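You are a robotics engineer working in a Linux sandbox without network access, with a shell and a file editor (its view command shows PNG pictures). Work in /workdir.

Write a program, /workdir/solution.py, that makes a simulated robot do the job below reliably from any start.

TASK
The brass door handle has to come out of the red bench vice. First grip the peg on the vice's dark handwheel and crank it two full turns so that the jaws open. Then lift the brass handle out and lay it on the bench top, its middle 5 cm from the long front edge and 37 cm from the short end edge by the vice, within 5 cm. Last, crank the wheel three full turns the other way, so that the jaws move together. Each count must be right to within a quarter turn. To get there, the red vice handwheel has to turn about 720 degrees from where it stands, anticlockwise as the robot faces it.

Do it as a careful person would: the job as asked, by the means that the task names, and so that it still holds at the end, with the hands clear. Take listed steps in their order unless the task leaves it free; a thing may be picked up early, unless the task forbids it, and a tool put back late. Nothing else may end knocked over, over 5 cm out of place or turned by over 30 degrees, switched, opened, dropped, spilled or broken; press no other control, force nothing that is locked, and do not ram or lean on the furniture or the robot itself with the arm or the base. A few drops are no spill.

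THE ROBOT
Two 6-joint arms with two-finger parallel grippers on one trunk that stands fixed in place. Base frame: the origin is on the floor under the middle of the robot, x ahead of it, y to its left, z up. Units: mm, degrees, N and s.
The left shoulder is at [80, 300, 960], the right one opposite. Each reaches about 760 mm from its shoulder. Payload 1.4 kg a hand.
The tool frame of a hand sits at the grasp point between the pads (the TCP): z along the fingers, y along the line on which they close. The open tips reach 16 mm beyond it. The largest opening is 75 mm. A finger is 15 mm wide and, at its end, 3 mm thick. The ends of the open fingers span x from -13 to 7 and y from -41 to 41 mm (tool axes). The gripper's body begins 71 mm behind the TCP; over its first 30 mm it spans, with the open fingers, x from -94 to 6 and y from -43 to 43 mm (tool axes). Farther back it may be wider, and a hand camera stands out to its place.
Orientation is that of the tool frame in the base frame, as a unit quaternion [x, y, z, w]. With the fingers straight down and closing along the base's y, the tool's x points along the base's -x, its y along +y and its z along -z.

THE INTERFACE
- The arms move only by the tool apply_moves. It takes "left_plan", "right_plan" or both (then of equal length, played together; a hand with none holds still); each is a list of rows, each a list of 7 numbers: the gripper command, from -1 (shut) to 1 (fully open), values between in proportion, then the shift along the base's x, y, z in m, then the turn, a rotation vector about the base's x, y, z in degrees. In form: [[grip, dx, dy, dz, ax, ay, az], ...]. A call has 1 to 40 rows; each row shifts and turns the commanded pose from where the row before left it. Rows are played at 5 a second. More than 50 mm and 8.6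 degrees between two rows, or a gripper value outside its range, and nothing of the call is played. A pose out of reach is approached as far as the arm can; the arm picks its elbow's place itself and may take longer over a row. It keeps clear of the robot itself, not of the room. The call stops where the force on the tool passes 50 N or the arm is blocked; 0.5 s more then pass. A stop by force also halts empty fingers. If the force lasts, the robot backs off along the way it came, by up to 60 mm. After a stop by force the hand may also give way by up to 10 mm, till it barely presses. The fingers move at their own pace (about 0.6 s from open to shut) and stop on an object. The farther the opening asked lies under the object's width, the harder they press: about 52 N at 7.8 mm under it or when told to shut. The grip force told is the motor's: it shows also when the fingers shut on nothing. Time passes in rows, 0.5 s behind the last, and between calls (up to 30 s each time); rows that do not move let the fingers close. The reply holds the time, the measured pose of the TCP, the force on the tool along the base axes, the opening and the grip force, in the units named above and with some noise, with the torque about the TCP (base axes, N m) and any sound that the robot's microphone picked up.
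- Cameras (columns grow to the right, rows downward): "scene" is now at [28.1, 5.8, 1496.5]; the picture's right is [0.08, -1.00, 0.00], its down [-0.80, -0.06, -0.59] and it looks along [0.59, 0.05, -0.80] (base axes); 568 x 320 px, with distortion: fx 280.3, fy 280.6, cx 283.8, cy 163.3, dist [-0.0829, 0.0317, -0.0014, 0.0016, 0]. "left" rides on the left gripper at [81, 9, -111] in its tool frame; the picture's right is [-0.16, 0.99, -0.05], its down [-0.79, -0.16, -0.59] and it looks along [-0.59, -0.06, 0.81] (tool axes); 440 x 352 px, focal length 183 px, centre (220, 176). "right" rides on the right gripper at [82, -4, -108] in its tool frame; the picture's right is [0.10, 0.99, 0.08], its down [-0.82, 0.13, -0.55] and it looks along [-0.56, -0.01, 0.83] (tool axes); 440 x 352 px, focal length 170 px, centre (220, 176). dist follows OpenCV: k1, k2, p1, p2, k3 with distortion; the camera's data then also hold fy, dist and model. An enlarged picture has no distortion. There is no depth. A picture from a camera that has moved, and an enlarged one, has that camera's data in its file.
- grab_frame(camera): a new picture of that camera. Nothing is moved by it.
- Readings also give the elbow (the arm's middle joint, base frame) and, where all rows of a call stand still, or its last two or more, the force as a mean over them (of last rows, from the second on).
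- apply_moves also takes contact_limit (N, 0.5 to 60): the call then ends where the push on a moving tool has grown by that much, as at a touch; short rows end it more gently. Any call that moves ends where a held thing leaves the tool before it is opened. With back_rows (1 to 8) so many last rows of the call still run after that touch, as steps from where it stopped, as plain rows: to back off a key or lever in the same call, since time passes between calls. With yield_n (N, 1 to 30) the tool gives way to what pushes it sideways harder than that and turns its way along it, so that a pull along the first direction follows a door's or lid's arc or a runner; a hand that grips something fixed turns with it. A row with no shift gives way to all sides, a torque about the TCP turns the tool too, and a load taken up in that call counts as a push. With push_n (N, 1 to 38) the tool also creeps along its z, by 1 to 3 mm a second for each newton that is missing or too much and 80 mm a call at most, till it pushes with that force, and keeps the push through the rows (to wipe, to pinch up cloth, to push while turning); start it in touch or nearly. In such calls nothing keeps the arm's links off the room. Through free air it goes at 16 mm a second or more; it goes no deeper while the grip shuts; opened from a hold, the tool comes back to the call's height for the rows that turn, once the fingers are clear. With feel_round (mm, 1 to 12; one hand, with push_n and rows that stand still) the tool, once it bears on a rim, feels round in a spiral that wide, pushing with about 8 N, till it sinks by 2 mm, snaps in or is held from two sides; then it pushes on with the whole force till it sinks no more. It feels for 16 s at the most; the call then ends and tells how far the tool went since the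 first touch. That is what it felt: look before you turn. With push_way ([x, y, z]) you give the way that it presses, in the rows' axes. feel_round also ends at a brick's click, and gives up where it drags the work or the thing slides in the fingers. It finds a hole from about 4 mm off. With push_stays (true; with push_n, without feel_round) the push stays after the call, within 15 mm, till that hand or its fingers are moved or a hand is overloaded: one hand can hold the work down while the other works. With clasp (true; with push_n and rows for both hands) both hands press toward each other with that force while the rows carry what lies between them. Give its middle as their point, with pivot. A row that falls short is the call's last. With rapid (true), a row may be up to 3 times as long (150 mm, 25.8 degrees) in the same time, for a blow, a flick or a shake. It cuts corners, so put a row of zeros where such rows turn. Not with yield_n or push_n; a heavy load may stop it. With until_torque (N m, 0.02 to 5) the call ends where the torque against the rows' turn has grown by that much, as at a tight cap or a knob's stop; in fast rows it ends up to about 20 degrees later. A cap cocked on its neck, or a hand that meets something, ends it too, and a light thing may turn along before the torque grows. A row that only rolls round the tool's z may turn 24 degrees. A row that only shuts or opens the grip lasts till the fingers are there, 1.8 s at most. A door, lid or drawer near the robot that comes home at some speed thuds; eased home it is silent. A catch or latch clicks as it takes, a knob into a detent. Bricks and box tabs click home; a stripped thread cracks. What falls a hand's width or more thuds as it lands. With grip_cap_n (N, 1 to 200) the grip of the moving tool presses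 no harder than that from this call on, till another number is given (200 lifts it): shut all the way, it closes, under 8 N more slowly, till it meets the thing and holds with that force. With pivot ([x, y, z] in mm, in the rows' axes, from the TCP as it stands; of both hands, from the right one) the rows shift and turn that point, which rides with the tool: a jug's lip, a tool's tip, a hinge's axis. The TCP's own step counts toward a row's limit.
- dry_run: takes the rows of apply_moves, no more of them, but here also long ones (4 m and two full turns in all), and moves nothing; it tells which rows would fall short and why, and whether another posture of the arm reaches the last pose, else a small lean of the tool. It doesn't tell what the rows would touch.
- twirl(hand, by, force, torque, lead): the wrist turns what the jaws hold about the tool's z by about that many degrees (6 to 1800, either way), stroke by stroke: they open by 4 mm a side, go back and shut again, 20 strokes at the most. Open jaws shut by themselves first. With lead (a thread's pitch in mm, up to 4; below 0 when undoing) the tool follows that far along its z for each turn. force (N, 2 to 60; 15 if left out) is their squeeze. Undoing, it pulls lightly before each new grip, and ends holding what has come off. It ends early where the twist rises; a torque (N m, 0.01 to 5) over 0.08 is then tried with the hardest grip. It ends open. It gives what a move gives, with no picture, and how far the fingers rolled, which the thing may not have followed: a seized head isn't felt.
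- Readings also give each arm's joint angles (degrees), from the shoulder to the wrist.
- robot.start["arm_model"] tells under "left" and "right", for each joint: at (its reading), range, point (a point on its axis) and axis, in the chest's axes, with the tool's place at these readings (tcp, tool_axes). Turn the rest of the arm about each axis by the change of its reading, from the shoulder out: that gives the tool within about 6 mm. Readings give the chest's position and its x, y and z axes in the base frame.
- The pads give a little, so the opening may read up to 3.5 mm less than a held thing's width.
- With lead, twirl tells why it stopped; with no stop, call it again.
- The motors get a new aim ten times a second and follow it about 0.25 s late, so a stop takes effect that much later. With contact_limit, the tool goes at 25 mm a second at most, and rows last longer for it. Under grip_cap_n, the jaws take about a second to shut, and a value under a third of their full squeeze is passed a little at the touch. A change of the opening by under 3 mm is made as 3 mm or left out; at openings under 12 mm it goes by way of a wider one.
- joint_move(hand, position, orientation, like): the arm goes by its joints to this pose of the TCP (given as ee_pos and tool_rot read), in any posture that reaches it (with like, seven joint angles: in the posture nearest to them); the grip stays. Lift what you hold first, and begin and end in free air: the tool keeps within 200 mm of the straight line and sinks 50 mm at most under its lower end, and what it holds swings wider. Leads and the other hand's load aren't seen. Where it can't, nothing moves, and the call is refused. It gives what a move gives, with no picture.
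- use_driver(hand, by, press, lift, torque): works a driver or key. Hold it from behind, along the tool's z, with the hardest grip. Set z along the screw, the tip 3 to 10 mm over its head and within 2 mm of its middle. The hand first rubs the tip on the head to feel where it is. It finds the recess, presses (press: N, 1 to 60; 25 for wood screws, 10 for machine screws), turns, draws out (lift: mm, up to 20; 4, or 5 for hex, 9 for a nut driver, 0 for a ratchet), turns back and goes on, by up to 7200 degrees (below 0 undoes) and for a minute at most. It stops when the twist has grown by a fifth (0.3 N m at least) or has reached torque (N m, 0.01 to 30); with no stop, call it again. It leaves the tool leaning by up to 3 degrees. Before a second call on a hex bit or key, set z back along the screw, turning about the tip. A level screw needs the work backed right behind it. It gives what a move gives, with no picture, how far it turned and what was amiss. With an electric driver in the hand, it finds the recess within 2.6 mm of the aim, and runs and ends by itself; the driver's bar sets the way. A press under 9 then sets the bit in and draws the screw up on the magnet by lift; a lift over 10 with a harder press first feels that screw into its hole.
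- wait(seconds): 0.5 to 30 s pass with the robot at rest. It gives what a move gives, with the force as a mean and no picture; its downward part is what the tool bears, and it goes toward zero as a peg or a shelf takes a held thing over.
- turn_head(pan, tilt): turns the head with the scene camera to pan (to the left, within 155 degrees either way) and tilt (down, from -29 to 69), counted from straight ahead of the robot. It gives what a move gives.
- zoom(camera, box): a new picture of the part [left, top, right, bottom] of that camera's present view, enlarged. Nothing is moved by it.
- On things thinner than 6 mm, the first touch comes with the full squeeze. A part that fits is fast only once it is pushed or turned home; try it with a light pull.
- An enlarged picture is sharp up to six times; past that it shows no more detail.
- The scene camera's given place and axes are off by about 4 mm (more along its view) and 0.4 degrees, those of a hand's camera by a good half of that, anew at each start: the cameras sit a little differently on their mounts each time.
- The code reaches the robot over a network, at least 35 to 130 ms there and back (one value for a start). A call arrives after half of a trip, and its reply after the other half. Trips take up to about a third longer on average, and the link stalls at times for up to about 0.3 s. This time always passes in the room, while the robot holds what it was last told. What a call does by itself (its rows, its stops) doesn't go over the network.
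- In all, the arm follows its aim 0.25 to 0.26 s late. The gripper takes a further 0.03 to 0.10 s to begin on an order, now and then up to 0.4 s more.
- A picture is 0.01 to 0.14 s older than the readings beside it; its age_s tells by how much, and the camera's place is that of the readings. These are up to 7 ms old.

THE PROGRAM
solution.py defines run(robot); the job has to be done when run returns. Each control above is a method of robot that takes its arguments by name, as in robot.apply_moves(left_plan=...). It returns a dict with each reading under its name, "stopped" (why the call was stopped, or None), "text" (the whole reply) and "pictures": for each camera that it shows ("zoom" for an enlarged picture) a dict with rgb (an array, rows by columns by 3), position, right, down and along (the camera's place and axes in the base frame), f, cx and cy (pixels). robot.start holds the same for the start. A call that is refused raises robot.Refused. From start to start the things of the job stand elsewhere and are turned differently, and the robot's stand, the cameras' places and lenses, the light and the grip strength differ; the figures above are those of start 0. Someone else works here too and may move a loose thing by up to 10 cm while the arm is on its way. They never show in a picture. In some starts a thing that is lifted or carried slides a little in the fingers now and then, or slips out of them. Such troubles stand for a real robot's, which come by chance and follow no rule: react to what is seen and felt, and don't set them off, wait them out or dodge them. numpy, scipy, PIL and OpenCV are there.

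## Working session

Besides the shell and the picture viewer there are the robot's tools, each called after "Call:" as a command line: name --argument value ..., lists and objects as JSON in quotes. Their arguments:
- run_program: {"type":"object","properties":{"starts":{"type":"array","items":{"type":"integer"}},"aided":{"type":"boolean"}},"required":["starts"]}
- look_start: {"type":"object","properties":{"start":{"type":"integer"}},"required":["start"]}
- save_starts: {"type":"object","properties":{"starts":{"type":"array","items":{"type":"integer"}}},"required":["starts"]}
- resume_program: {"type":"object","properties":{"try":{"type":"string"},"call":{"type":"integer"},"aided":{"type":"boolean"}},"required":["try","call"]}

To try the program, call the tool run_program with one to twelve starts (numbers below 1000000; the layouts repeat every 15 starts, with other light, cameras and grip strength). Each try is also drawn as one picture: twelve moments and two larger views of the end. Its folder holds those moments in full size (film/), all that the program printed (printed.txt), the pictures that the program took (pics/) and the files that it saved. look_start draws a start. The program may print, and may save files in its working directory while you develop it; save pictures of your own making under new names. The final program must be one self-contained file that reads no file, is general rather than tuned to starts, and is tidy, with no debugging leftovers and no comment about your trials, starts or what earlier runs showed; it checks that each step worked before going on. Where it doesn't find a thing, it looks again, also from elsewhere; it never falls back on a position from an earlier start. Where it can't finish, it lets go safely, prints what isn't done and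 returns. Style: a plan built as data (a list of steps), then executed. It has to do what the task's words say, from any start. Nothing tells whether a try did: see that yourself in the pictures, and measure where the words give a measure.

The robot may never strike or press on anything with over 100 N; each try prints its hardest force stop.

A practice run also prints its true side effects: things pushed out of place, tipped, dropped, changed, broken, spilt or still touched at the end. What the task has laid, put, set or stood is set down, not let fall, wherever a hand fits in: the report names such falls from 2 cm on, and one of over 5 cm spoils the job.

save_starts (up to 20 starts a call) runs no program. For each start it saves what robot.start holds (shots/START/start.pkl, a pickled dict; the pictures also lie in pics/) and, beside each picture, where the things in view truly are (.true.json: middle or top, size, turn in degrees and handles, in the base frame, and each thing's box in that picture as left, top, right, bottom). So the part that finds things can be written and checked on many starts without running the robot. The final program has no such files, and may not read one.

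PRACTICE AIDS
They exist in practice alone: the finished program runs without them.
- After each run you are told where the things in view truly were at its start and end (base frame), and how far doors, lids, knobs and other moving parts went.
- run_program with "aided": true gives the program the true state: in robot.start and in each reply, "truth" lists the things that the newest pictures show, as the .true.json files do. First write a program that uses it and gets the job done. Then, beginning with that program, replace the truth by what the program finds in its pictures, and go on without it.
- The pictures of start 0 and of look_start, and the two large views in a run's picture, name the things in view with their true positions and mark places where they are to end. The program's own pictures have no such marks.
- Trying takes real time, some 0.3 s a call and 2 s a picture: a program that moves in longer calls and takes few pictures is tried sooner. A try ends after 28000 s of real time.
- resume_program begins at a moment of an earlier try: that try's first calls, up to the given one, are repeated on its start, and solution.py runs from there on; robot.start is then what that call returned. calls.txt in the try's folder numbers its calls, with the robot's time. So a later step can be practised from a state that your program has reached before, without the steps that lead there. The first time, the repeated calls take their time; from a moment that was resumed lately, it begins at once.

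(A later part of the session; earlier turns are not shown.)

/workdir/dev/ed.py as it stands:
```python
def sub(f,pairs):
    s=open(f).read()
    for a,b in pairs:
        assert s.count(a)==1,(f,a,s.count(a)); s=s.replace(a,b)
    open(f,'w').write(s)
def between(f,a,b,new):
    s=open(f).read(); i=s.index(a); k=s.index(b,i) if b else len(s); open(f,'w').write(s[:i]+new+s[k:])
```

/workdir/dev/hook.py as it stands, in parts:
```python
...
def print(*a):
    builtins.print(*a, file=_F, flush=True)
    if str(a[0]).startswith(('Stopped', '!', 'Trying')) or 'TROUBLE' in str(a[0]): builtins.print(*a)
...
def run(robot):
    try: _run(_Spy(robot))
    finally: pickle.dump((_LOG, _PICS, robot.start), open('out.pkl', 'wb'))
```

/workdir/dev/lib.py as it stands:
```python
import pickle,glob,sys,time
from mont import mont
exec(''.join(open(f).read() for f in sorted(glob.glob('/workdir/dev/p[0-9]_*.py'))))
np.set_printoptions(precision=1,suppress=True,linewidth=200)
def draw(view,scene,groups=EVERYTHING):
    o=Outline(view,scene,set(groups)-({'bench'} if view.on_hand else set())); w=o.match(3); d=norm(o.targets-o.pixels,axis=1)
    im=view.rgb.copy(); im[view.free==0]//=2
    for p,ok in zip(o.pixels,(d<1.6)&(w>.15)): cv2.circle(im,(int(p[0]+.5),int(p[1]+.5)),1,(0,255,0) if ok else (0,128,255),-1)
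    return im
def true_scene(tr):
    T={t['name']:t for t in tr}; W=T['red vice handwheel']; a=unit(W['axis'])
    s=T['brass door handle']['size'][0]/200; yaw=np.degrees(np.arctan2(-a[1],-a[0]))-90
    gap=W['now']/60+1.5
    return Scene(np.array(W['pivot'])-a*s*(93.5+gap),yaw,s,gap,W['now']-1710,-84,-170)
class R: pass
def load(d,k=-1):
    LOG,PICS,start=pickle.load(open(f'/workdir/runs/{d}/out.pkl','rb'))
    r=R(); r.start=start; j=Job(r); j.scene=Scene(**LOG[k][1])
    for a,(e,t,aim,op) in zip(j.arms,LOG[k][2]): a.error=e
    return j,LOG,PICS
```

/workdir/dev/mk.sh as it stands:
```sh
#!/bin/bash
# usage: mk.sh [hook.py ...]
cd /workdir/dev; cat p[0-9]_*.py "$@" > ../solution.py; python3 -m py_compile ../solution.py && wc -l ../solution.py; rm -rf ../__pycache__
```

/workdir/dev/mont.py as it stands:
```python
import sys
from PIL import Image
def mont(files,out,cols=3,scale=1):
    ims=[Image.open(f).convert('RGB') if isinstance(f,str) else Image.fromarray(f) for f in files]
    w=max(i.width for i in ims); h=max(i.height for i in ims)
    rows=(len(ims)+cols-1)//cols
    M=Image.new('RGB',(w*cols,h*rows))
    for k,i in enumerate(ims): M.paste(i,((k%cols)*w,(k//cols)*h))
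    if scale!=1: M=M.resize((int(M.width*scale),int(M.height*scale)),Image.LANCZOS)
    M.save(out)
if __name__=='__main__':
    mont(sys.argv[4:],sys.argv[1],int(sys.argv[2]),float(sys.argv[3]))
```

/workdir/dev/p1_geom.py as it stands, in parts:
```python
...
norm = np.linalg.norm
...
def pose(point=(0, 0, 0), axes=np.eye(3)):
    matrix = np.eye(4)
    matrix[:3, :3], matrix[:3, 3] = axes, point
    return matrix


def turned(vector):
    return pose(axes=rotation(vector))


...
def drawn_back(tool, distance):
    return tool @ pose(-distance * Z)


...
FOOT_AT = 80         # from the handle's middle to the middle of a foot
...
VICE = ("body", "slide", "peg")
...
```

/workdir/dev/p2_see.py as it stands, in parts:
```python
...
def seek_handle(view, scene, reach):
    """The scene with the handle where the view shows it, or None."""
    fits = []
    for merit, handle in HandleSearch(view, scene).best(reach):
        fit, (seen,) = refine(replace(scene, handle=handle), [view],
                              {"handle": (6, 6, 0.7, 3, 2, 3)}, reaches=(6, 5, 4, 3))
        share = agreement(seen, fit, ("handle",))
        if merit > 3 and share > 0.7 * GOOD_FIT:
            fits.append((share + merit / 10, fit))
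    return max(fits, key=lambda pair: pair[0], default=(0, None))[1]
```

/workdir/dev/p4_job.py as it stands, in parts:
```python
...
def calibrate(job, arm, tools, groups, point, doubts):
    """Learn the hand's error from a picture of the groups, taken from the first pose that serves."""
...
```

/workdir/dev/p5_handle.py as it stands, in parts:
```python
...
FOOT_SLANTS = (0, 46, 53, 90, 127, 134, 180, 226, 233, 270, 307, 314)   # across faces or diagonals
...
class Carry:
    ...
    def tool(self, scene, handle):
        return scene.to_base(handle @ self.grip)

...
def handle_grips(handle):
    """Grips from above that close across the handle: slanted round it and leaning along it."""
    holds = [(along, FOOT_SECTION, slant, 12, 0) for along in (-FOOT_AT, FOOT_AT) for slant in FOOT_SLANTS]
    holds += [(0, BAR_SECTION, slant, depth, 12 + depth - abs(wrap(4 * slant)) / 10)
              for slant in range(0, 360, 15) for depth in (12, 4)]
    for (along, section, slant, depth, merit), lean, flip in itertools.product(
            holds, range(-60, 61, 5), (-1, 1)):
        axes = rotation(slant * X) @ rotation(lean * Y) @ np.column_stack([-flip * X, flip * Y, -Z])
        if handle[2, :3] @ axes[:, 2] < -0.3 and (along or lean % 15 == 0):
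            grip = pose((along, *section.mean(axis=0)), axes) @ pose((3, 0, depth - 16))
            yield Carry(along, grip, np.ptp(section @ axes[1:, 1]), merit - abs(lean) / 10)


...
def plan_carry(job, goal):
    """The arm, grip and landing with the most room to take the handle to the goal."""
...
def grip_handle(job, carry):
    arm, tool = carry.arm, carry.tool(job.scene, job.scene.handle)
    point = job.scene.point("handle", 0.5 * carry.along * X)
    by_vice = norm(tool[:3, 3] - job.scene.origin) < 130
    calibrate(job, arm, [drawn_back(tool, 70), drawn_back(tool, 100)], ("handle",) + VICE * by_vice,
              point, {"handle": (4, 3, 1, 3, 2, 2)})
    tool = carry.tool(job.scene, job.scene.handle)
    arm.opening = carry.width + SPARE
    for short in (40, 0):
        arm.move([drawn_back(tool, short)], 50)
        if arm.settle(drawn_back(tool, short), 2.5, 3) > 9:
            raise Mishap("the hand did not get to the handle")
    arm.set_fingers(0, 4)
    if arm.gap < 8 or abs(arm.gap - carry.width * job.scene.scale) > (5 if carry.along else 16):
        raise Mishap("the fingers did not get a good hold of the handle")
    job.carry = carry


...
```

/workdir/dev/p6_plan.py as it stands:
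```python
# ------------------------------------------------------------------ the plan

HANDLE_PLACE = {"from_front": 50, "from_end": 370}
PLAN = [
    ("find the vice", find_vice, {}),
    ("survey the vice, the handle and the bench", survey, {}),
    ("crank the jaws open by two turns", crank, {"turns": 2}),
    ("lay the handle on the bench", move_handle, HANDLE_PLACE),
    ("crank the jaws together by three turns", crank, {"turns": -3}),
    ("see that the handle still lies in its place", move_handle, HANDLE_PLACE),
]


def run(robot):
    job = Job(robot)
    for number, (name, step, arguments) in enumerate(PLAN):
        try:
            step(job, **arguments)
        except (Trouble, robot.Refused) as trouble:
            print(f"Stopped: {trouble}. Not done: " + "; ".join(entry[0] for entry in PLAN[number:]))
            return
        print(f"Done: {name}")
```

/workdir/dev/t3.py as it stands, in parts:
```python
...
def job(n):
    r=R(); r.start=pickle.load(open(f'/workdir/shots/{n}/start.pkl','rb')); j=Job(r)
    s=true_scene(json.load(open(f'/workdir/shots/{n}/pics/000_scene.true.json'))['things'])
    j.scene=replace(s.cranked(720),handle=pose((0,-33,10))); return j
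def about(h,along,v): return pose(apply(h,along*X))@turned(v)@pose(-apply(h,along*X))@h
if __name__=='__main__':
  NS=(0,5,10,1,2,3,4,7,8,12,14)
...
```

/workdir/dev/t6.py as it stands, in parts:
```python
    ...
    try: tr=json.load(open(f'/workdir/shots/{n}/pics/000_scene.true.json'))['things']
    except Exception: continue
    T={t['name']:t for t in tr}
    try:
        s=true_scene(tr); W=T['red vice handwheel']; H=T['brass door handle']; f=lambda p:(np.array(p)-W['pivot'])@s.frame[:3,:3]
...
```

```bash
cd /workdir/dev; sed -i 's/if merit > 3 and/if merit > 2.5 and/' p2_see.py; cat > t11.py <<'E'
from t3 import *
goal=np.array([200,-34,-43.])
def desc(c):
    z=c.grip[:3,2]; return f"{c.arm.side[0]} al{c.along} sl{np.degrees(np.arctan2(z[1],-z[2])):.0f} le{-np.degrees(np.arcsin(z[0])):.0f} fl{-np.sign(c.grip[0,0]):.0f} m{c.merit:.0f}"
if __name__=='__main__':
  for n in range(15):
    j=job(n); t=time.time(); print(n,desc(plan_carry(j,goal)),round(time.time()-t,1))
  rng=np.random.default_rng(0)
  for n in (0,5,3,12,14):
    j=job(n); o=[]
    H=[pose((50,-17,-7))@turned(22*Y),pose((0,-33,29))@turned(90*X),pose((0,-21,32))@turned(180*X)]
    for k in range(8):
        roll=90*(k%4); H.append(pose((rng.uniform(180,260),rng.uniform(-50,40),-43 if roll%180==0 else -46))@turned(rng.uniform(-50,50)*Z)@turned(roll*X))
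    for h in H:
        j.scene=replace(j.scene,handle=h); t=time.time()
        try: o.append(desc(plan_carry(j,goal))+f' {time.time()-t:.0f}s')
        except Trouble: o.append('FAIL')
    print(n,' | '.join(o))
E
OMP_NUM_THREADS=1 timeout 570 python3 t11.py
```

```text
0 r al80 sl53 le15 fl1 m30 2.3
1 r al80 sl46 le45 fl-1 m24 2.0
2 r al80 sl46 le45 fl-1 m24 2.0
3 r al80 sl46 le45 fl-1 m25 2.0
4 r al80 sl46 le45 fl-1 m25 2.0
5 r al80 sl53 le50 fl-1 m23 2.1
6 r al80 sl46 le45 fl-1 m24 2.0
7 r al80 sl46 le45 fl-1 m24 2.1
8 r al80 sl46 le45 fl-1 m25 2.0
9 r al80 sl46 le45 fl-1 m25 2.0
10 r al80 sl53 le50 fl-1 m23 2.2
11 r al80 sl46 le45 fl-1 m24 2.1
12 r al80 sl0 le50 fl-1 m27 2.1
13 r al80 sl46 le45 fl-1 m24 2.2
14 l al80 sl46 le10 fl1 m33 2.0
0 FAIL | FAIL | r al80 sl-127 le10 fl1 m33 2s | r al0 sl60 le30 fl-1 m30 4s | FAIL | FAIL | FAIL | r al0 sl60 le-0 fl1 m36 4s | FAIL | FAIL | FAIL
5 FAIL | FAIL | r al80 sl-127 le50 fl-1 m23 3s | r al0 sl60 le-0 fl1 m37 5s | FAIL | FAIL | FAIL | r al0 sl60 le15 fl-1 m34 6s | FAIL | FAIL | FAIL
3 FAIL | r al80 sl-46 le45 fl-1 m27 3s | r al80 sl-127 le45 fl-1 m28 2s | r al0 sl30 le30 fl-1 m35 3s | r al0 sl-90 le45 fl-1 m42 2s | r al0 sl180 le45 fl-1 m26 1s | r al0 sl90 le45 fl-1 m42 2s | r al0 sl0 le45 fl-1 m54 3s | r al0 sl-90 le45 fl-1 m42 2s | r al0 sl180 le45 fl-1 m26 1s | r al0 sl120 le30 fl-1 m13 3s
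12 r al80 sl0 le35 fl-1 m8 1s | r al80 sl-46 le45 fl-1 m26 2s | r al80 sl-127 le45 fl-1 m26 2s | r al0 sl0 le45 fl-1 m54 2s | r al0 sl-60 le15 fl-1 m17 4s | r al-80 sl180 le50 fl-1 m20 2s | r al0 sl105 le45 fl-1 m25 2s | r al0 sl15 le45 fl-1 m48 2s | r al0 sl-90 le45 fl-1 m41 2s | r al0 sl180 le30 fl-1 m29 1s | r al0 sl120 le15 fl-1 m17 3s
14 FAIL | l al80 sl-53 le15 fl1 m32 2s | l al80 sl-127 le10 fl1 m33 2s | l al0 sl30 le-15 fl1 m37 3s | l al0 sl-75 le-0 fl1 m39 2s | l al0 sl-165 le-0 fl1 m21 2s | l al0 sl120 le-15 fl1 m17 3s | l al0 sl30 le-0 fl-1 m42 2s | l al0 sl-75 le15 fl-1 m34 3s | l al80 sl180 le-50 fl1 m-0 3s | l al0 sl105 le15 fl-1 m34 3s
```

```bash
cd /workdir/dev; python3 - <<'E'
from ed import *
sub('p5_handle.py',[("""slant, 12, 0) for along in (-FOOT_AT, FOOT_AT) for slant in FOOT_SLANTS]""","""slant, 12, 0 if slant % 90 else -8)
             for along in (-FOOT_AT, FOOT_AT) for slant in FOOT_SLANTS]""")])
E
./mk.sh hook.py
```

```text
1331 ../solution.py
```

Call:
run_program --starts '[14,2,3,4,5,12]' --aided true

```text
start 14: the program crashed; ended at 97 s after 47 calls; force stops 0; side effects: none; picture: runs/012_start14/film.png
truly, at the start (base frame, mm): red vice handwheel middle [377.0, 510.0, 934.0], turned to 1736.9 degrees (shut 0.0, open 3600.0); brass door handle middle [485.0, 513.0, 941.0], turned 89.0 degrees; red vice jaw middle [474.0, 513.0, 948.0], slid to 28.9 (shut 0.0, open 60.0); screwdrivers drawer middle [550.0, -162.0, 736.0], slid to 0.0 (shut 0.0, open 340.0)
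truly, at the end (base frame, mm): red vice handwheel middle [365.0, 511.0, 934.0], turned to 2463.4 degrees (shut 0.0, open 3600.0); brass door handle middle [473.0, 513.0, 941.0], turned 89.0 degrees; main bench top [828.0, -426.0, 871.0], turned -91.0 degrees; red vice jaw middle [462.0, 513.0, 948.0], slid to 41.1 (shut 0.0, open 60.0); tapes drawer middle [538.0, -677.0, 736.0], slid to 0.0 (shut 0.0, open 340.0); rechargeable cell middle [721.0, -438.0, 882.0], turned -91.0 degrees; cell tester slide middle [719.0, -613.0, 910.0], slid to -0.0 (shut 0.0, open 9.0); screwdriver bit middle [671.0, -762.0, 1081.0], turned to -0.0 degrees (shut 0.0, open 360.0); rechargeable cell middle [723.0, -368.0, 882.0], turned -91.0 degrees
truly, parts that move: red vice handwheel turns from 0 (shut) to 3600 (open) degrees: 1736.9 at the start, 1735.2 to 2463.4 on the way, 2463.4 at the end; red vice jaw slides from 0 (shut) to 60 (open) mm: 28.9 at the start, 28.9 to 41.1 on the way, 41.1 at the end; screwdrivers drawer slides from 0 (shut) to 340 (open) mm: 0 at the start, 0 to 0 on the way, 0 at the end; tapes drawer slides from 0 (shut) to 340 (open) mm: 0 at the start, 0 to 0 on the way, 0 at the end; cell tester slide slides from 0 (shut) to 9 (open) mm: -0 at the start, -0 to -0 on the way, -0 at the end; spanners drawer slides from 0 (shut) to 340 (open) mm: 0 at the start, 0 to 0 on the way, 0 at the end; screwdriver bit turns from 0 (shut) to 360 (open) degrees: -0 at the start, -0 to -0 on the way, -0 at the end
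Traceback (most recent call last):
  File "solution.py", line 1330, in run
    try: _run(_Spy(robot))
         ~~~~^^^^^^^^^^^^^
  File "solution.py", line 1261, in run
    step(job, **arguments)
    ~~~~^^^^^^^^^^^^^^^^^^
  File "solution.py", line 1235, in move_handle
    grip_handle(job, plan_carry(job, goal))
    ~~~~~~~~~~~^^^^^^^^^^^^^^^^^^^^^^^^^^^^
  File "solution.py", line 1286, in g
    r = f(job, *a, **k)
  File "solution.py", line 1152, in grip_handle
    calibrate(job, arm, [drawn_back(tool, 70), drawn_back(tool, 100)], ("handle",) + VICE * by_vice,
                                                                                     ~~~~~^~~~~~~~~
TypeError: can't multiply sequence by non-int of type 'numpy.bool'

start 2: the program crashed; ended at 86 s after 35 calls; force stops 0; side effects: none; picture: runs/012_start2/film.png
truly, at the start (base frame, mm): red vice handwheel middle [648.0, 2.0, 943.0], turned to 1740.0 degrees (shut 0.0, open 3600.0); brass door handle middle [725.0, -72.0, 951.0], turned 44.0 degrees; main bench top [308.0, -980.0, 881.0], turned -136.0 degrees; screwdrivers drawer middle [297.0, -598.0, 746.0], slid to 0.0 (shut 0.0, open 340.0); skate wheel middle [615.0, -544.0, 893.0], turned 33.0 degrees; second skate wheel bearing middle [615.0, -544.0, 908.0], slid to 0.0 (shut 0.0, open 7.0); spanners drawer middle [669.0, -241.0, 746.0], slid to 0.0 (shut 0.0, open 340.0); skate wheel middle [697.0, -483.0, 893.0], turned 54.0 degrees; skate wheel bearing middle [697.0, -483.0, 908.0], slid to 0.0 (shut 0.0, open 7.0)
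truly, at the end (base frame, mm): red vice handwheel middle [640.0, 10.0, 943.0], turned to 2460.7 degrees (shut 0.0, open 3600.0); brass door handle middle [717.0, -63.0, 951.0], turned 44.0 degrees; main bench top [308.0, -980.0, 881.0], turned -136.0 degrees; screwdrivers drawer middle [297.0, -598.0, 746.0], slid to 0.0 (shut 0.0, open 340.0); second skate wheel bearing middle [615.0, -544.0, 908.0], slid to 0.0 (shut 0.0, open 7.0); skate wheel middle [615.0, -544.0, 893.0], turned 33.0 degrees; large bicycle sprocket middle [504.0, -751.0, 888.0], turned 44.0 degrees; small bicycle sprocket middle [425.0, -799.0, 888.0], turned 44.0 degrees; rechargeable cell middle [274.0, -866.0, 892.0], turned -136.0 degrees; skate wheel bearing middle [697.0, -483.0, 908.0], slid to 0.0 (shut 0.0, open 7.0); skate wheel middle [697.0, -483.0, 893.0], turned 54.0 degrees; alkaline cell middle [296.0, -889.0, 892.0], turned -136.0 degrees; cell tray middle [260.0, -902.0, 888.0], turned -136.0 degrees
truly, parts that move: red vice handwheel turns from 0 (shut) to 3600 (open) degrees: 1740 at the start, 1738.6 to 2460.7 on the way, 2460.7 at the end; screwdrivers drawer slides from 0 (shut) to 340 (open) mm: 0 at the start, 0 to 0 on the way, 0 at the end; second skate wheel bearing slides from 0 (shut) to 7 (open) mm: 0 at the start, 0 to 0 on the way, 0 at the end; spanners drawer slides from 0 (shut) to 340 (open) mm: 0 at the start, 0 to 0 on the way, 0 at the end; skate wheel bearing slides from 0 (shut) to 7 (open) mm: 0 at the start, 0 to 0 on the way, 0 at the end; red vice jaw slides from 0 (shut) to 60 (open) mm: 29 at the start, 29 to 41 on the way, 41 at the end
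Traceback (most recent call last):
  File "solution.py", line 1330, in run
    try: _run(_Spy(robot))
         ~~~~^^^^^^^^^^^^^
  File "solution.py", line 1261, in run
    step(job, **arguments)
    ~~~~^^^^^^^^^^^^^^^^^^
  File "solution.py", line 1235, in move_handle
    grip_handle(job, plan_carry(job, goal))
    ~~~~~~~~~~~^^^^^^^^^^^^^^^^^^^^^^^^^^^^
  File "solution.py", line 1286, in g
    r = f(job, *a, **k)
  File "solution.py", line 1152, in grip_handle
    calibrate(job, arm, [drawn_back(tool, 70), drawn_back(tool, 100)], ("handle",) + VICE * by_vice,
                                                                                     ~~~~~^~~~~~~~~
TypeError: can't multiply sequence by non-int of type 'numpy.bool'

start 3: the program crashed; ended at 86 s after 36 calls; force stops 0; side effects: none; picture: runs/012_start3/film.png
truly, at the start (base frame, mm): red vice handwheel middle [597.0, 74.0, 962.0], turned to 1740.0 degrees (shut 0.0, open 3600.0); brass door handle middle [683.0, 7.0, 970.0], turned 50.0 degrees; main bench top [350.0, -957.0, 899.0], turned -131.0 degrees; screwdrivers drawer middle [301.0, -569.0, 761.0], slid to 0.0 (shut 0.0, open 347.0); spanners drawer middle [643.0, -170.0, 761.0], slid to 0.0 (shut 0.0, open 347.0); red vice jaw middle [676.0, 13.0, 977.0], slid to 29.6 (shut 0.0, open 61.0); skate wheel middle [629.0, -502.0, 911.0], turned 114.0 degrees; second skate wheel bearing middle [629.0, -502.0, 926.0], slid to 0.0 (shut 0.0, open 7.0)
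truly, at the end (base frame, mm): red vice handwheel middle [588.0, 82.0, 962.0], turned to 2459.1 degrees (shut 0.0, open 3600.0); brass door handle middle [673.0, 15.0, 970.0], turned 50.0 degrees; main bench top [350.0, -957.0, 899.0], turned -131.0 degrees; screwdrivers drawer middle [301.0, -569.0, 761.0], slid to 0.0 (shut 0.0, open 347.0); large bicycle sprocket middle [526.0, -705.0, 906.0], turned 49.0 degrees; second skate wheel bearing middle [629.0, -502.0, 926.0], slid to 0.0 (shut 0.0, open 7.0); small bicycle sprocket middle [451.0, -761.0, 906.0], turned 49.0 degrees; skate wheel middle [629.0, -502.0, 911.0], turned 114.0 degrees; rechargeable cell middle [304.0, -844.0, 910.0], turned -131.0 degrees; alkaline cell middle [329.0, -865.0, 910.0], turned -131.0 degrees; skate wheel bearing middle [710.0, -430.0, 926.0], slid to 0.0 (shut 0.0, open 7.0); skate wheel middle [710.0, -430.0, 911.0], turned 104.0 degrees; cell tray middle [293.0, -882.0, 906.0], turned -131.0 degrees; rechargeable cell middle [258.0, -898.0, 910.0], turned -131.0 degrees
truly, parts that move: red vice handwheel turns from 0 (shut) to 3600 (open) degrees: 1740 at the start, 1739.6 to 2459.1 on the way, 2459.1 at the end; screwdrivers drawer slides from 0 (shut) to 347 (open) mm: 0 at the start, 0 to 0 on the way, 0 at the end; spanners drawer slides from 0 (shut) to 347 (open) mm: 0 at the start, 0 to 0 on the way, 0 at the end; red vice jaw slides from 0 (shut) to 61 (open) mm: 29.6 at the start, 29.6 to 41.8 on the way, 41.8 at the end; second skate wheel bearing slides from 0 (shut) to 7 (open) mm: 0 at the start, 0 to 0 on the way, 0 at the end; skate wheel bearing slides from 0 (shut) to 7 (open) mm: 0 at the start, 0 to 0 on the way, 0 at the end
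Traceback (most recent call last):
  File "solution.py", line 1330, in run
    try: _run(_Spy(robot))
         ~~~~^^^^^^^^^^^^^
  File "solution.py", line 1261, in run
    step(job, **arguments)
    ~~~~^^^^^^^^^^^^^^^^^^
  File "solution.py", line 1235, in move_handle
    grip_handle(job, plan_carry(job, goal))
    ~~~~~~~~~~~^^^^^^^^^^^^^^^^^^^^^^^^^^^^
  File "solution.py", line 1286, in g
    r = f(job, *a, **k)
  File "solution.py", line 1152, in grip_handle
    calibrate(job, arm, [drawn_back(tool, 70), drawn_back(tool, 100)], ("handle",) + VICE * by_vice,
                                                                                     ~~~~~^~~~~~~~~
TypeError: can't multiply sequence by non-int of type 'numpy.bool'

start 4: the program crashed; ended at 89 s after 38 calls; force stops 0; side effects: none; picture: runs/012_start4/film.png
truly, at the start (base frame, mm): red vice handwheel middle [649.0, 16.0, 966.0], turned to 1740.0 degrees (shut 0.0, open 3600.0); brass door handle middle [729.0, -60.0, 973.0], turned 44.0 degrees; screwdrivers drawer middle [295.0, -595.0, 765.0], slid to 0.0 (shut 0.0, open 346.0); spanners drawer middle [672.0, -231.0, 765.0], slid to 0.0 (shut 0.0, open 346.0); skate wheel middle [629.0, -552.0, 914.0], turned 63.0 degrees; second skate wheel bearing middle [629.0, -552.0, 930.0], slid to 0.0 (shut 0.0, open 7.0)
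truly, at the end (base frame, mm): red vice handwheel middle [641.0, 25.0, 966.0], turned to 2461.4 degrees (shut 0.0, open 3600.0); brass door handle middle [720.0, -51.0, 973.0], turned 44.0 degrees; main bench top [307.0, -985.0, 902.0], turned -136.0 degrees; screwdrivers drawer middle [295.0, -595.0, 765.0], slid to 0.0 (shut 0.0, open 346.0); second skate wheel bearing middle [629.0, -552.0, 930.0], slid to 0.0 (shut 0.0, open 7.0); skate wheel middle [629.0, -552.0, 914.0], turned 63.0 degrees; large bicycle sprocket middle [505.0, -751.0, 910.0], turned 44.0 degrees; small bicycle sprocket middle [425.0, -800.0, 910.0], turned 44.0 degrees; rechargeable cell middle [272.0, -868.0, 913.0], turned -136.0 degrees; skate wheel bearing middle [711.0, -476.0, 930.0], slid to 0.0 (shut 0.0, open 7.0); skate wheel middle [711.0, -476.0, 914.0], turned 96.0 degrees; alkaline cell middle [295.0, -892.0, 913.0], turned -136.0 degrees; cell tray middle [258.0, -905.0, 909.0], turned -136.0 degrees
truly, parts that move: red vice handwheel turns from 0 (shut) to 3600 (open) degrees: 1740 at the start, 1737.4 to 2461.4 on the way, 2461.4 at the end; screwdrivers drawer slides from 0 (shut) to 346 (open) mm: 0 at the start, 0 to 0 on the way, 0 at the end; spanners drawer slides from 0 (shut) to 346 (open) mm: 0 at the start, 0 to 0 on the way, 0 at the end; second skate wheel bearing slides from 0 (shut) to 7 (open) mm: 0 at the start, 0 to 0 on the way, 0 at the end; skate wheel bearing slides from 0 (shut) to 7 (open) mm: 0 at the start, 0 to 0 on the way, 0 at the end; red vice jaw slides from 0 (shut) to 61 (open) mm: 29.5 at the start, 29.5 to 41.7 on the way, 41.7 at the end
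Traceback (most recent call last):
  File "solution.py", line 1330, in run
    try: _run(_Spy(robot))
         ~~~~^^^^^^^^^^^^^
  File "solution.py", line 1261, in run
    step(job, **arguments)
    ~~~~^^^^^^^^^^^^^^^^^^
  File "solution.py", line 1235, in move_handle
    grip_handle(job, plan_carry(job, goal))
    ~~~~~~~~~~~^^^^^^^^^^^^^^^^^^^^^^^^^^^^
  File "solution.py", line 1286, in g
    r = f(job, *a, **k)
  File "solution.py", line 1152, in grip_handle
    calibrate(job, arm, [drawn_back(tool, 70), drawn_back(tool, 100)], ("handle",) + VICE * by_vice,
                                                                                     ~~~~~^~~~~~~~~
TypeError: can't multiply sequence by non-int of type 'numpy.bool'

start 5: the program crashed; ended at 81 s after 34 calls; force stops 0; side effects: none; picture: runs/012_start5/film.png
truly, at the start (base frame, mm): red vice handwheel middle [563.0, 124.0, 954.0], turned to 1740.0 degrees (shut 0.0, open 3600.0); brass door handle middle [673.0, 118.0, 961.0], turned 84.0 degrees; main bench top [943.0, -864.0, 890.0], turned -96.0 degrees; red vice jaw middle [663.0, 119.0, 969.0], slid to 29.6 (shut 0.0, open 61.0); screwdrivers drawer middle [683.0, -573.0, 752.0], slid to 0.0 (shut 0.0, open 347.0); spanners drawer middle [739.0, -51.0, 752.0], slid to 0.0 (shut 0.0, open 347.0)
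truly, at the end (base frame, mm): red vice handwheel middle [551.0, 125.0, 952.0], turned to 2435.9 degrees (shut 0.0, open 3600.0); brass door handle middle [662.0, 119.0, 961.0], turned 84.0 degrees; main bench top [943.0, -864.0, 890.0], turned -96.0 degrees
truly, parts that move: red vice handwheel turns from 0 (shut) to 3600 (open) degrees: 1740 at the start, 1740 to 2435.9 on the way, 2435.9 at the end; red vice jaw slides from 0 (shut) to 61 (open) mm: 29.6 at the start, 29.6 to 41.4 on the way, 41.4 at the end; screwdrivers drawer slides from 0 (shut) to 347 (open) mm: 0 at the start, 0 to 0 on the way, 0 at the end; spanners drawer slides from 0 (shut) to 347 (open) mm: 0 at the start, 0 to 0 on the way, 0 at the end
Traceback (most recent call last):
  File "solution.py", line 1330, in run
    try: _run(_Spy(robot))
         ~~~~^^^^^^^^^^^^^
  File "solution.py", line 1261, in run
    step(job, **arguments)
    ~~~~^^^^^^^^^^^^^^^^^^
  File "solution.py", line 1235, in move_handle
    grip_handle(job, plan_carry(job, goal))
    ~~~~~~~~~~~^^^^^^^^^^^^^^^^^^^^^^^^^^^^
  File "solution.py", line 1286, in g
    r = f(job, *a, **k)
  File "solution.py", line 1152, in grip_handle
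    calibrate(job, arm, [drawn_back(tool, 70), drawn_back(tool, 100)], ("handle",) + VICE * by_vice,
                                                                                     ~~~~~^~~~~~~~~
TypeError: can't multiply sequence by non-int of type 'numpy.bool'

start 12: the program crashed; ended at 86 s after 36 calls; force stops 0; side effects: none; picture: runs/012_start12/film.png
truly, at the start (base frame, mm): red vice handwheel middle [609.0, -79.0, 939.0], turned to 1740.0 degrees (shut 0.0, open 3600.0); brass door handle middle [679.0, -159.0, 946.0], turned 38.0 degrees; main bench top [178.0, -1025.0, 876.0], turned -142.0 degrees; spanners drawer middle [608.0, -323.0, 741.0], slid to 0.0 (shut 0.0, open 340.0); screwdrivers drawer middle [204.0, -643.0, 741.0], slid to 0.0 (shut 0.0, open 340.0); skate wheel middle [521.0, -624.0, 888.0], turned 108.0 degrees; second skate wheel bearing middle [521.0, -624.0, 903.0], slid to 0.0 (shut 0.0, open 7.0); red vice jaw middle [674.0, -153.0, 953.0], slid to 29.0 (shut 0.0, open 60.0); skate wheel middle [608.0, -572.0, 888.0], turned 5.0 degrees; skate wheel bearing middle [608.0, -572.0, 903.0], slid to 0.0 (shut 0.0, open 7.0)
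truly, at the end (base frame, mm): red vice handwheel middle [602.0, -70.0, 938.0], turned to 2455.3 degrees (shut 0.0, open 3600.0); brass door handle middle [672.0, -150.0, 946.0], turned 38.0 degrees; main bench top [178.0, -1025.0, 876.0], turned -142.0 degrees; second skate wheel bearing middle [521.0, -624.0, 903.0], slid to 0.0 (shut 0.0, open 7.0); skate wheel middle [521.0, -624.0, 888.0], turned 108.0 degrees; screwdrivers drawer middle [204.0, -643.0, 741.0], slid to 0.0 (shut 0.0, open 340.0); skate wheel bearing middle [608.0, -572.0, 903.0], slid to 0.0 (shut 0.0, open 7.0); large bicycle sprocket middle [394.0, -815.0, 883.0], turned 38.0 degrees; skate wheel middle [608.0, -572.0, 888.0], turned 5.0 degrees; small bicycle sprocket middle [311.0, -855.0, 883.0], turned 38.0 degrees; rechargeable cell middle [155.0, -907.0, 887.0], turned -142.0 degrees
truly, parts that move: red vice handwheel turns from 0 (shut) to 3600 (open) degrees: 1740 at the start, 1739.6 to 2455.3 on the way, 2455.3 at the end; spanners drawer slides from 0 (shut) to 340 (open) mm: 0 at the start, 0 to 0 on the way, 0 at the end; screwdrivers drawer slides from 0 (shut) to 340 (open) mm: 0 at the start, 0 to 0 on the way, 0 at the end; second skate wheel bearing slides from 0 (shut) to 7 (open) mm: 0 at the start, 0 to 0 on the way, 0 at the end; red vice jaw slides from 0 (shut) to 60 (open) mm: 29 at the start, 29 to 40.9 on the way, 40.9 at the end; skate wheel bearing slides from 0 (shut) to 7 (open) mm: 0 at the start, 0 to 0 on the way, 0 at the end
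Traceback (most recent call last):
  File "solution.py", line 1330, in run
    try: _run(_Spy(robot))
         ~~~~^^^^^^^^^^^^^
  File "solution.py", line 1261, in run
    step(job, **arguments)
    ~~~~^^^^^^^^^^^^^^^^^^
  File "solution.py", line 1235, in move_handle
    grip_handle(job, plan_carry(job, goal))
    ~~~~~~~~~~~^^^^^^^^^^^^^^^^^^^^^^^^^^^^
  File "solution.py", line 1286, in g
    r = f(job, *a, **k)
  File "solution.py", line 1152, in grip_handle
    calibrate(job, arm, [drawn_back(tool, 70), drawn_back(tool, 100)], ("handle",) + VICE * by_vice,
                                                                                     ~~~~~^~~~~~~~~
TypeError: can't multiply sequence by non-int of type 'numpy.bool'
```

```bash
cd /workdir/dev; python3 - <<'E'
from ed import *
sub('p5_handle.py',[('''    by_vice = norm(tool[:3, 3] - job.scene.origin) < 130
    calibrate(job, arm, [drawn_back(tool, 70), drawn_back(tool, 100)], ("handle",) + VICE * by_vice,
              point, {"handle": (4, 3, 1, 3, 2, 2)})
''','''    groups = (*VICE, "handle") if norm(tool[:3, 3] - job.scene.origin) < 130 else ("handle",)
    calibrate(job, arm, [drawn_back(tool, 70), drawn_back(tool, 100)], groups, point,
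              {"handle": (4, 3, 1, 3, 2, 2)})
''')])
sub('hook.py',[("    finally: pickle","    except Exception:\n        import traceback; print('! CRASH', traceback.format_exc()[-500:])\n    finally: pickle")])
E
./mk.sh hook.py; cd ..; grep -E "gap (1|2)[0-9]\.. q|STOP|^<(cal|read|surv)|err" runs/012_start5/log.txt | cut -c1-170; grep -h -A1 "<find_handle" runs/012_start*/log.txt | grep -v '^--' | paste - - | cut -c22-220
```

```text
1333 ../solution.py
<survey> cpu 0.3 o[680.9 119.6 962.3] yaw -96.3 s 1.000 gap 29.6 peg 28 fe -83 -168 h[  0.1 -20.6  10.   -0.4   0.3   0.2] hb[660.4 121.7 972.2] 
<calibrate> cpu 0.7 o[702.3 121.  946.5] yaw -96.3 s 1.022 gap 32.0 peg 29 fe -85 -169 h[ -0.3 -21.2  10.   -0.7   1.1   1. ] hb[680.8 123.7 956.7] 
   err [-9.4  3.8 -0.9 -0.8 -2.1  1.2] agree [0.15, 0.98, 0.84, 0.64, 0.86]
  #14 l t23 n3 p[528.1 108.4 968. ] lag[ 0.9 -1.1 -2.5  0.6  0.2  0.2] F[-2.4  1.   1.6] M[  4. -14.   7.] gap 20.2 q[  35.   34.  128.  -69.  118. -104.] 
  #15 l t29 n25 p[529.7 170.  924.4] lag[ 2.3  1.9  0.1 -3.2  0.5  0.9] F[-2.3 -0.1  0.6] M[ 47. -42.  -3.] gap 19.8 q[ 12.  32. 140. -80.  94.  71.] 
  #18 l t36 n3 p[533.7 186.5 924.7] lag[-0.2 -1.9  2.1  0.3 -0.4  0.3] F[-2.4  1.9  2.3] M[  2. -12.  -5.] gap 19.8 q[ 24.  34. 136. -78. 106. -75.] 
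  #19 l t42 n26 p[520.   85.6 952.7] lag[ 0.6 10.9 14.4 -4.1 -0.8  2.5] F[ 6.5 -6.3 -7.4] M[ 38. -63.  -2.] gap 19.8 q[ 25.  32. 135. -73. 106. 102.] 
  #23 l t52 n3 p[523.1 109.4 955.8] lag[-2.9 -4.   6.4 -0.1 -1.  -0.7] F[ 1.8  0.1 -0.8] M[ 4.  1. 15.] gap 19.5 q[  36.   35.  129.  -70.  119. -106.] 
  #24 l t58 n26 p[524.5 165.1 933.1] lag[ 1.6  8.7 -6.1 -3.   2.2  2.5] F[-3.1 -1.8  2.7] M[ 51. -53.  -2.] gap 19.5 q[ 12.  32. 141. -82.  92.  73.] 
  #28 l t67 n3 p[528.7 187.3 936.8] lag[-1.5 -3.3 -6.8  0.5  1.3 -0.4] F[-1.8  1.2  0.3] M[ -4. -14. -10.] gap 19.8 q[ 24.  33. 137. -80. 107. -78.] 
  #29 l t73 n26 p[514.5  88.1 951.3] lag[ 0.1  9.8 17.4 -4.2 -1.1  2.6] F[ 8.2 -6.9 -9.9] M[  16. -122.    4.] gap 20.5 q[ 25.  31. 137. -74. 105. 105.] 
<read_wheel> cpu 0.2 o[702.3 121.  946.5] yaw -96.3 s 1.022 gap 43.5 peg 720 fe -85 -169 h[ -0.3 -21.2  10.   -0.7   1.1   1. ] hb[680.8 123.7 956.7] 
   err [ 1.   0.8 -0.9 -0.  -0.3 -0.1] agree [0.94, 0.72, 0.7, 0.91, 0.85]
 o[ 688.1 -175.1  941.7] yaw -141.5 s 0.978 gap 41.5 peg 745 fe -83 -167 h[  0.6 -34.9  10.    0.4   0.2  -1.3] hb[ 666.3 -148.8  951.5] 	   err [ 0.7 -0.8 -0.  -0.  -0.  -0. ] agree [0.81, 0.7, 0.93
 o[504.5 511.6 933.4] yaw -91.5 s 1.002 gap 42.3 peg 754 fe -84 -167 h[  3.9 -35.6  13.1   1.3  -1.1  -0.6] hb[468.8 508.6 946.5] 	   err [ 0.6  1.   1.3  0.2  0.1 -0. ] agree [0.88, 0.74, 0.75, 1.0,
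 o[738.6 -86.7 936.2] yaw -136.0 s 0.991 gap 42.3 peg 752 fe -84 -166 h[  2.5 -25.1  10.    0.6  -1.3  -7.9] hb[719.6 -70.6 946.1] 	   err [ 0.7 -0.5  0.7  0.1 -0.   0. ] agree [0.91, 0.64, 0.63, 0.6
 o[710.8  -5.9 953.7] yaw -130.4 s 1.035 gap 41.5 peg 749 fe -83 -166 h[  0.7 -34.4  10.    0.6   0.1  -0.2] hb[683.2  16.6 964. ] 	   err [ 0.8 -0.7  0.1  0.   0.  -0.1] agree [0.89, 0.73, 0.81, 0.8
 o[742.2 -79.4 963.5] yaw -136.0 s 1.009 gap 42.0 peg 751 fe -84 -166 h[  1.1 -33.6  10.   -0.   -0.4  -0.1] hb[717.9 -55.8 973.6] 	   err [ 0.4 -0.4  0.9  0.1 -0.1  0. ] agree [0.8, 0.62, 0.67, 0.87
 o[702.3 121.  946.5] yaw -96.3 s 1.022 gap 43.5 peg 720 fe -85 -169 h[  0.2 -33.9  10.1  -1.5   0.6   0.2] hb[667.9 124.6 956.9] 	   err [ 1.   0.8 -0.9 -0.  -0.3 -0.1] agree [0.94, 0.72, 0.7, 0.91,
```

Call:
run_program --starts '[14,5]' --aided true

```text
start 14: the program ran to its end; ended at 296 s after 153 calls; force stops 0; side effects: none; picture: runs/013_start14/film.png
truly, at the start (base frame, mm): red vice handwheel middle [377.0, 510.0, 934.0], turned to 1736.9 degrees (shut 0.0, open 3600.0); brass door handle middle [485.0, 513.0, 941.0], turned 89.0 degrees; red vice jaw middle [474.0, 513.0, 948.0], slid to 28.9 (shut 0.0, open 60.0); screwdrivers drawer middle [550.0, -162.0, 736.0], slid to 0.0 (shut 0.0, open 340.0)
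truly, at the end (base frame, mm): red vice handwheel middle [383.0, 510.0, 933.0], turned to 1372.9 degrees (shut 0.0, open 3600.0); brass door handle middle [474.0, 316.0, 888.0], turned 91.0 degrees; main bench top [828.0, -426.0, 871.0], turned -91.0 degrees; red vice jaw middle [480.0, 513.0, 948.0], slid to 22.9 (shut 0.0, open 60.0); tapes drawer middle [538.0, -677.0, 736.0], slid to 0.0 (shut 0.0, open 340.0); rechargeable cell middle [721.0, -438.0, 882.0], turned -91.0 degrees; cell tester slide middle [719.0, -613.0, 910.0], slid to -0.0 (shut 0.0, open 9.0); screwdriver bit middle [671.0, -762.0, 1081.0], turned to -0.0 degrees (shut 0.0, open 360.0); rechargeable cell middle [723.0, -368.0, 882.0], turned -91.0 degrees
truly, parts that move: red vice handwheel turns from 0 (shut) to 3600 (open) degrees: 1736.9 at the start, 1372.9 to 2463.7 on the way, 1372.9 at the end; red vice jaw slides from 0 (shut) to 60 (open) mm: 28.9 at the start, 22.9 to 41.1 on the way, 22.9 at the end; screwdrivers drawer slides from 0 (shut) to 340 (open) mm: 0 at the start, 0 to 0 on the way, 0 at the end; tapes drawer slides from 0 (shut) to 340 (open) mm: 0 at the start, 0 to 0 on the way, 0 at the end; cell tester slide slides from 0 (shut) to 9 (open) mm: -0 at the start, -0 to -0 on the way, -0 at the end; spanners drawer slides from 0 (shut) to 340 (open) mm: 0 at the start, 0 to 0 on the way, 0 at the end; skate wheel bearing slides from 0 (shut) to 7 (open) mm: 0 at the start, 0 to 0 on the way, 0 at the end; second skate wheel bearing slides from 0 (shut) to 7 (open) mm: 0 at the start, 0 to 0 on the way, 0 at the end

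start 5: the program ran to its end; ended at 236 s after 110 calls; force stops 0; side effects: none; picture: runs/013_start5/film.png
truly, at the start (base frame, mm): red vice handwheel middle [563.0, 124.0, 954.0], turned to 1740.0 degrees (shut 0.0, open 3600.0); brass door handle middle [673.0, 118.0, 961.0], turned 84.0 degrees; main bench top [943.0, -864.0, 890.0], turned -96.0 degrees; red vice jaw middle [663.0, 119.0, 969.0], slid to 29.6 (shut 0.0, open 61.0); screwdrivers drawer middle [683.0, -573.0, 752.0], slid to 0.0 (shut 0.0, open 347.0); spanners drawer middle [739.0, -51.0, 752.0], slid to 0.0 (shut 0.0, open 347.0)
truly, at the end (base frame, mm): red vice handwheel middle [569.0, 126.0, 956.0], turned to 1404.9 degrees (shut 0.0, open 3600.0); brass door handle middle [649.0, -76.0, 904.0], turned 85.0 degrees; main bench top [943.0, -864.0, 890.0], turned -96.0 degrees
truly, parts that move: red vice handwheel turns from 0 (shut) to 3600 (open) degrees: 1740 at the start, 1404.9 to 2438.3 on the way, 1404.9 at the end; red vice jaw slides from 0 (shut) to 61 (open) mm: 29.6 at the start, 23.9 to 41.4 on the way, 23.9 at the end; screwdrivers drawer slides from 0 (shut) to 347 (open) mm: 0 at the start, 0 to 0 on the way, 0 at the end; spanners drawer slides from 0 (shut) to 347 (open) mm: 0 at the start, 0 to 0 on the way, 0 at the end
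```

```bash
cd /workdir; cat > dev/lg.sh <<'E'
#!/bin/bash
# handle part of a log
sed -n '/Done: crank the jaws open/,/Done: lay/p' /workdir/runs/$1/log.txt | sed -E 's/ +/ /g; s/\[ /[/g; s/cpu.*fe -?[0-9]+ -?[0-9]+//; s/ q\[[^]]*\]//' | cut -c1-${2:-200}
E
chmod +x dev/lg.sh; dev/lg.sh 013_start5; grep -A1 -m3 "<calib" runs/013_start5/log.txt | cut -c1-120; grep -E "^<read|^<crank|STOP" runs/013_start5/log.txt | cut -c1-100;  python3 dev/mont.py /tmp/a.png 4 0.8 runs/013_start5/fit*.png
```

```text
Done: crank the jaws open by two turns
<find_handle>  h[0.2 -33.9 10.1 -1.5 0.6 0.3] hb[668.3 124.7 956.7] 
 err [0.9 0.9 -1. -0.1 -0.3 -0.1] agree [0.93, 0.7, 0.9, 0.89, 0.82]
<plan_carry>  h[0.2 -33.9 10.1 -1.5 0.6 0.3] hb[668.3 124.7 956.7] 
 carry right 80 43 23 [-76.6 51.3 -38.7] [64.3 61.2 -46.1]
 #37 r t92 n24 p[618.6 -14. 989.4] lag[-0.3 2.3 -5.9 -0.3 0.3 0.5] F[0. -0.1 0.6] M[0. 0. -9.] gap 74.9 
<calibrate>  h[0.4 -33.2 10.2 -1.1 -0.2 0.8] hb[669. 124.3 956.8] 
 err [11. -1.8 -9.5 -4.7 -1. -1.6] agree [0.5, 0.89, 0.0, 0.0, 0.92]
 #40 r t95 n3 p[637.4 5.1 977.1] lag[0. 4.2 -3.8 0.4 0.2 0.2] F[-7.8 -4.1 -0.4] M[-2. -4. -4.] gap 61.1 
 #41 r t96 n1 p[636.3 9.5 973. ] lag[1.2 3.2 -2.7 0.2 -0.3 0.1] F[1. -0.4 0.5] M[-2. 8. -5.] gap 61.1 
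 #42 r t97 n4 p[660.3 38.9 961.3] lag[0.2 2.3 -7. -0.3 0.6 -0.3] F[-6.1 -3.4 2.2] M[-2. -1. 4.] gap 61.1 
 #43 r t98 n1 p[661. 38.3 958.4] lag[-0.3 2. -7.3 -0.5 0.6 -0.3] F[0.9 0.5 -0.2] M[0. 4. 2.] gap 61.1 
 #44 r t100 n4 p[660.9 38.6 957.9] lag[-0.2 1.7 -6.8 -0.3 0.6 -0.2] F[-2.9 -2.2 0.2] M[-3. -1. 5.] gap 42.9 
<grip_handle>  h[0.4 -33.2 10.2 -1.1 -0.2 0.8] hb[669. 124.3 956.8] 
 #45 r t101 n2 p[669.9 38.4 966.1] lag[1.1 0.8 -4.2 -0.6 -0.3 -0.1] F[-13. -7.1 -1.5] M[9. -8. 3.] gap 42.9 
 #46 r t101 n1 p[670.7 37.9 967.4] lag[1. -0. -3.9 -0.5 -0.2 -0.2] F[-5. -1.6 -0.7] M[7. 4. 2.] gap 42.9 
 #47 r t102 n2 p[669.3 35.7 976.2] lag[2.4 2.2 6.1 0.3 -1.2 -0.3] F[-5.2 -2.9 -2.3] M[0. 6. 1.] gap 42.9 
 #48 r t103 n1 p[669.8 35.4 977.6] lag[3.1 3.4 13.2 1.1 -2.2 -0.2] F[10.3 5.2 0.4] M[-12. 15. 4.] gap 42.9 
 #49 r t104 n1 p[670.1 36. 977.2] lag[3.6 3.9 21. 1.7 -3. -0.3] F[3.8 0.6 -1. ] M[-11. 12. 1.] gap 42.9 
 #50 r t105 n1 p[671. 36.1 976.7] lag[3.2 4.5 29.2 2.1 -3.9 -0.2] F[-7.9 -4. -4.9] M[-10. -7. 2.] gap 42.9 
 #51 r t106 n3 p[668.9 34.1 1004.6] lag[5.3 6.5 21.8 2.2 -3.6 0.1] F[1.4 0.9 -1.2] M[-15. -1. 6.] gap 42.9 
 #52 r t107 n1 p[669.7 35.5 1002.9] lag[6. 7.2 25.6 2.7 -4.2 0.3] F[-16.3 -8.3 -6.9] M[-14. -9. 4.] gap 42.9 
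 #53 r t108 n1 p[672.6 36.8 1004.7] lag[4. 6.9 27.4 2.6 -4.2 0.7] F[11.7 4.9 0.6] M[-29. 10. 3.] gap 42.9 
 #54 r t108 n1 p[671.6 37.3 997. ] lag[3.6 6.4 37.2 2.8 -4.9 0.7] F[5.8 2.8 -0.3] M[-22. -1. -1.] gap 42.9 
 #55 r t110 n5 p[673.1 41.7 1034.2] lag[2.1 1.9 46.6 3.6 -5.9 0.2] F[10.6 6.3 0.3] M[-25. 4. -1.] gap 42.9 
 #56 r t111 n2 p[672. 38.4 1045.9] lag[1.3 1.2 50.7 3.4 -6.2 0.4] F[-3.1 -2.3 -4.6] M[-13. -3. -4.] gap 42.9 
 #57 r t112 n1 p[671.7 37.9 1053.8] lag[0.6 0.3 49.2 3.2 -6.1 0.4] F[12.2 6.1 0.1] M[-25. 14. -4.] gap 42.9 
<lift_handle>  h[0.4 -33.2 10.2 -1.1 -0.2 0.8] hb[669. 124.3 956.8] 
 #58 r t114 n11 p[636. -158.1 1069.6] lag[0.4 2.3 36.5 1.4 -5.7 1.5] F[7.2 1.2 -1.6] M[-19. 2. -8.] gap 42.9 
 #59 r t115 n1 p[632.1 -158. 1067.1] lag[3.4 2.7 28.9 1.5 -5.2 1.1] F[-9. -0.1 -6.2] M[-15. -4. 1.] gap 42.9 
 #60 r t116 n1 p[634.1 -157.5 1067. ] lag[3.6 2.8 20.9 1.2 -4.1 0.9] F[-1.4 0.2 -1.7] M[-18. 13. -1.] gap 42.9 
 #61 r t118 n10 p[631.1 -157.4 944.1] lag[6.6 2.7 15.2 1.2 -3.8 0.9] F[0. -0.8 -0.7] M[-22. 11. 3.] gap 42.9 
 #62 r t120 n2 p[632.2 -158. 928. ] lag[8.6 3.3 18.8 1.1 -3.8 0.8] F[-1.3 -0.5 -1.3] M[-16. 7. 4.] gap 42.9 
 #63 r t121 n6 p[633.6 -157.7 917.1] lag[1.3 0.3 -9.2 -0.2 -0. 0. ] F[-6.7 -0.8 3.2] M[-26. 17. -1.] gap 42.9 
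 #64 r t123 n3 p[637. -157.1 921.2] lag[-2.1 -0.3 -13.3 -0.3 1.6 0.1] F[-2.5 -0.5 1.5] M[2. 1. -1.] gap 55.0 
 #65 r t126 n11 p[608.6 -197.3 961. ] lag[-2.4 -2. 4.8 0. -0.4 0. ] F[3.5 2.1 -1.6] M[-7. -6. -9.] gap 55.0 
<let_go>  h[193.4 -37.6 -31.6 -11.8 -1.8 -0. ] hb[643. -71.3 914.1] 
<lay_handle>  h[193.4 -37.6 -31.6 -11.8 -1.8 -0. ] hb[643. -71.3 914.1] 
 #66 r t130 n18 p[330. -485.8 1048.5] lag[0.3 -3.4 0.6 0. 0.5 -0.6] F[-3.3 2.9 -4.8] M[-3. -6. 5.] gap 74.9 
<find_handle>  h[193.6 -30.9 -43. -7.5 -0.3 0.5] hb[649.8 -72.3 902.4] 
 err [-0.5 -1.1 -1.8 -0.2 -0.2 0. ] agree [0.88, 0.72, 0.71, 1.0, 0.87]
Done: lay the handle on the bench
<calibrate> cpu 0.7 o[702.8 121.1 946.4] yaw -96.3 s 1.022 gap 32.3 peg 29 fe -85 -169 h[ -0.1 -21.3  10.   -0.8   1.4  
   err [-9.   3.8 -1.  -0.6 -2.   1.1] agree [0.2, 0.97, 0.84, 0.59, 0.79]
--
<calibrate> cpu 0.7 o[702.8 121.1 946.4] yaw -96.3 s 1.022 gap 43.8 peg 722 fe -85 -169 h[  0.4 -33.2  10.2  -1.1  -0.2 
   err [11.  -1.8 -9.5 -4.7 -1.  -1.6] agree [0.5, 0.89, 0.0, 0.0, 0.92]
--
<calibrate> cpu 0.6 o[702.8 121.1 946.4] yaw -96.3 s 1.022 gap 43.8 peg 722 fe -85 -169 h[193.6 -30.9 -43.   -7.5  -0.3 
   err [-8.2  5.1 -0.2 -0.2 -1.6  0.6] agree [0.5, 0.94, 0.5, 0.62, 0.55]
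<read_wheel> cpu 0.2 o[702.8 121.1 946.4] yaw -96.3 s 1.022 gap 43.8 peg 722 fe -85 -169 h[ -0.1 -21
<crank> cpu 1.3 o[702.8 121.1 946.4] yaw -96.3 s 1.022 gap 43.8 peg 722 fe -85 -169 h[ -0.1 -21.3  1
<read_wheel> cpu 0.2 o[702.8 121.1 946.4] yaw -96.3 s 1.022 gap 26.7 peg -306 fe -85 -169 h[193.6 -3
<crank> cpu 1.3 o[702.8 121.1 946.4] yaw -96.3 s 1.022 gap 26.7 peg -306 fe -85 -169 h[193.6 -30.9 -
```

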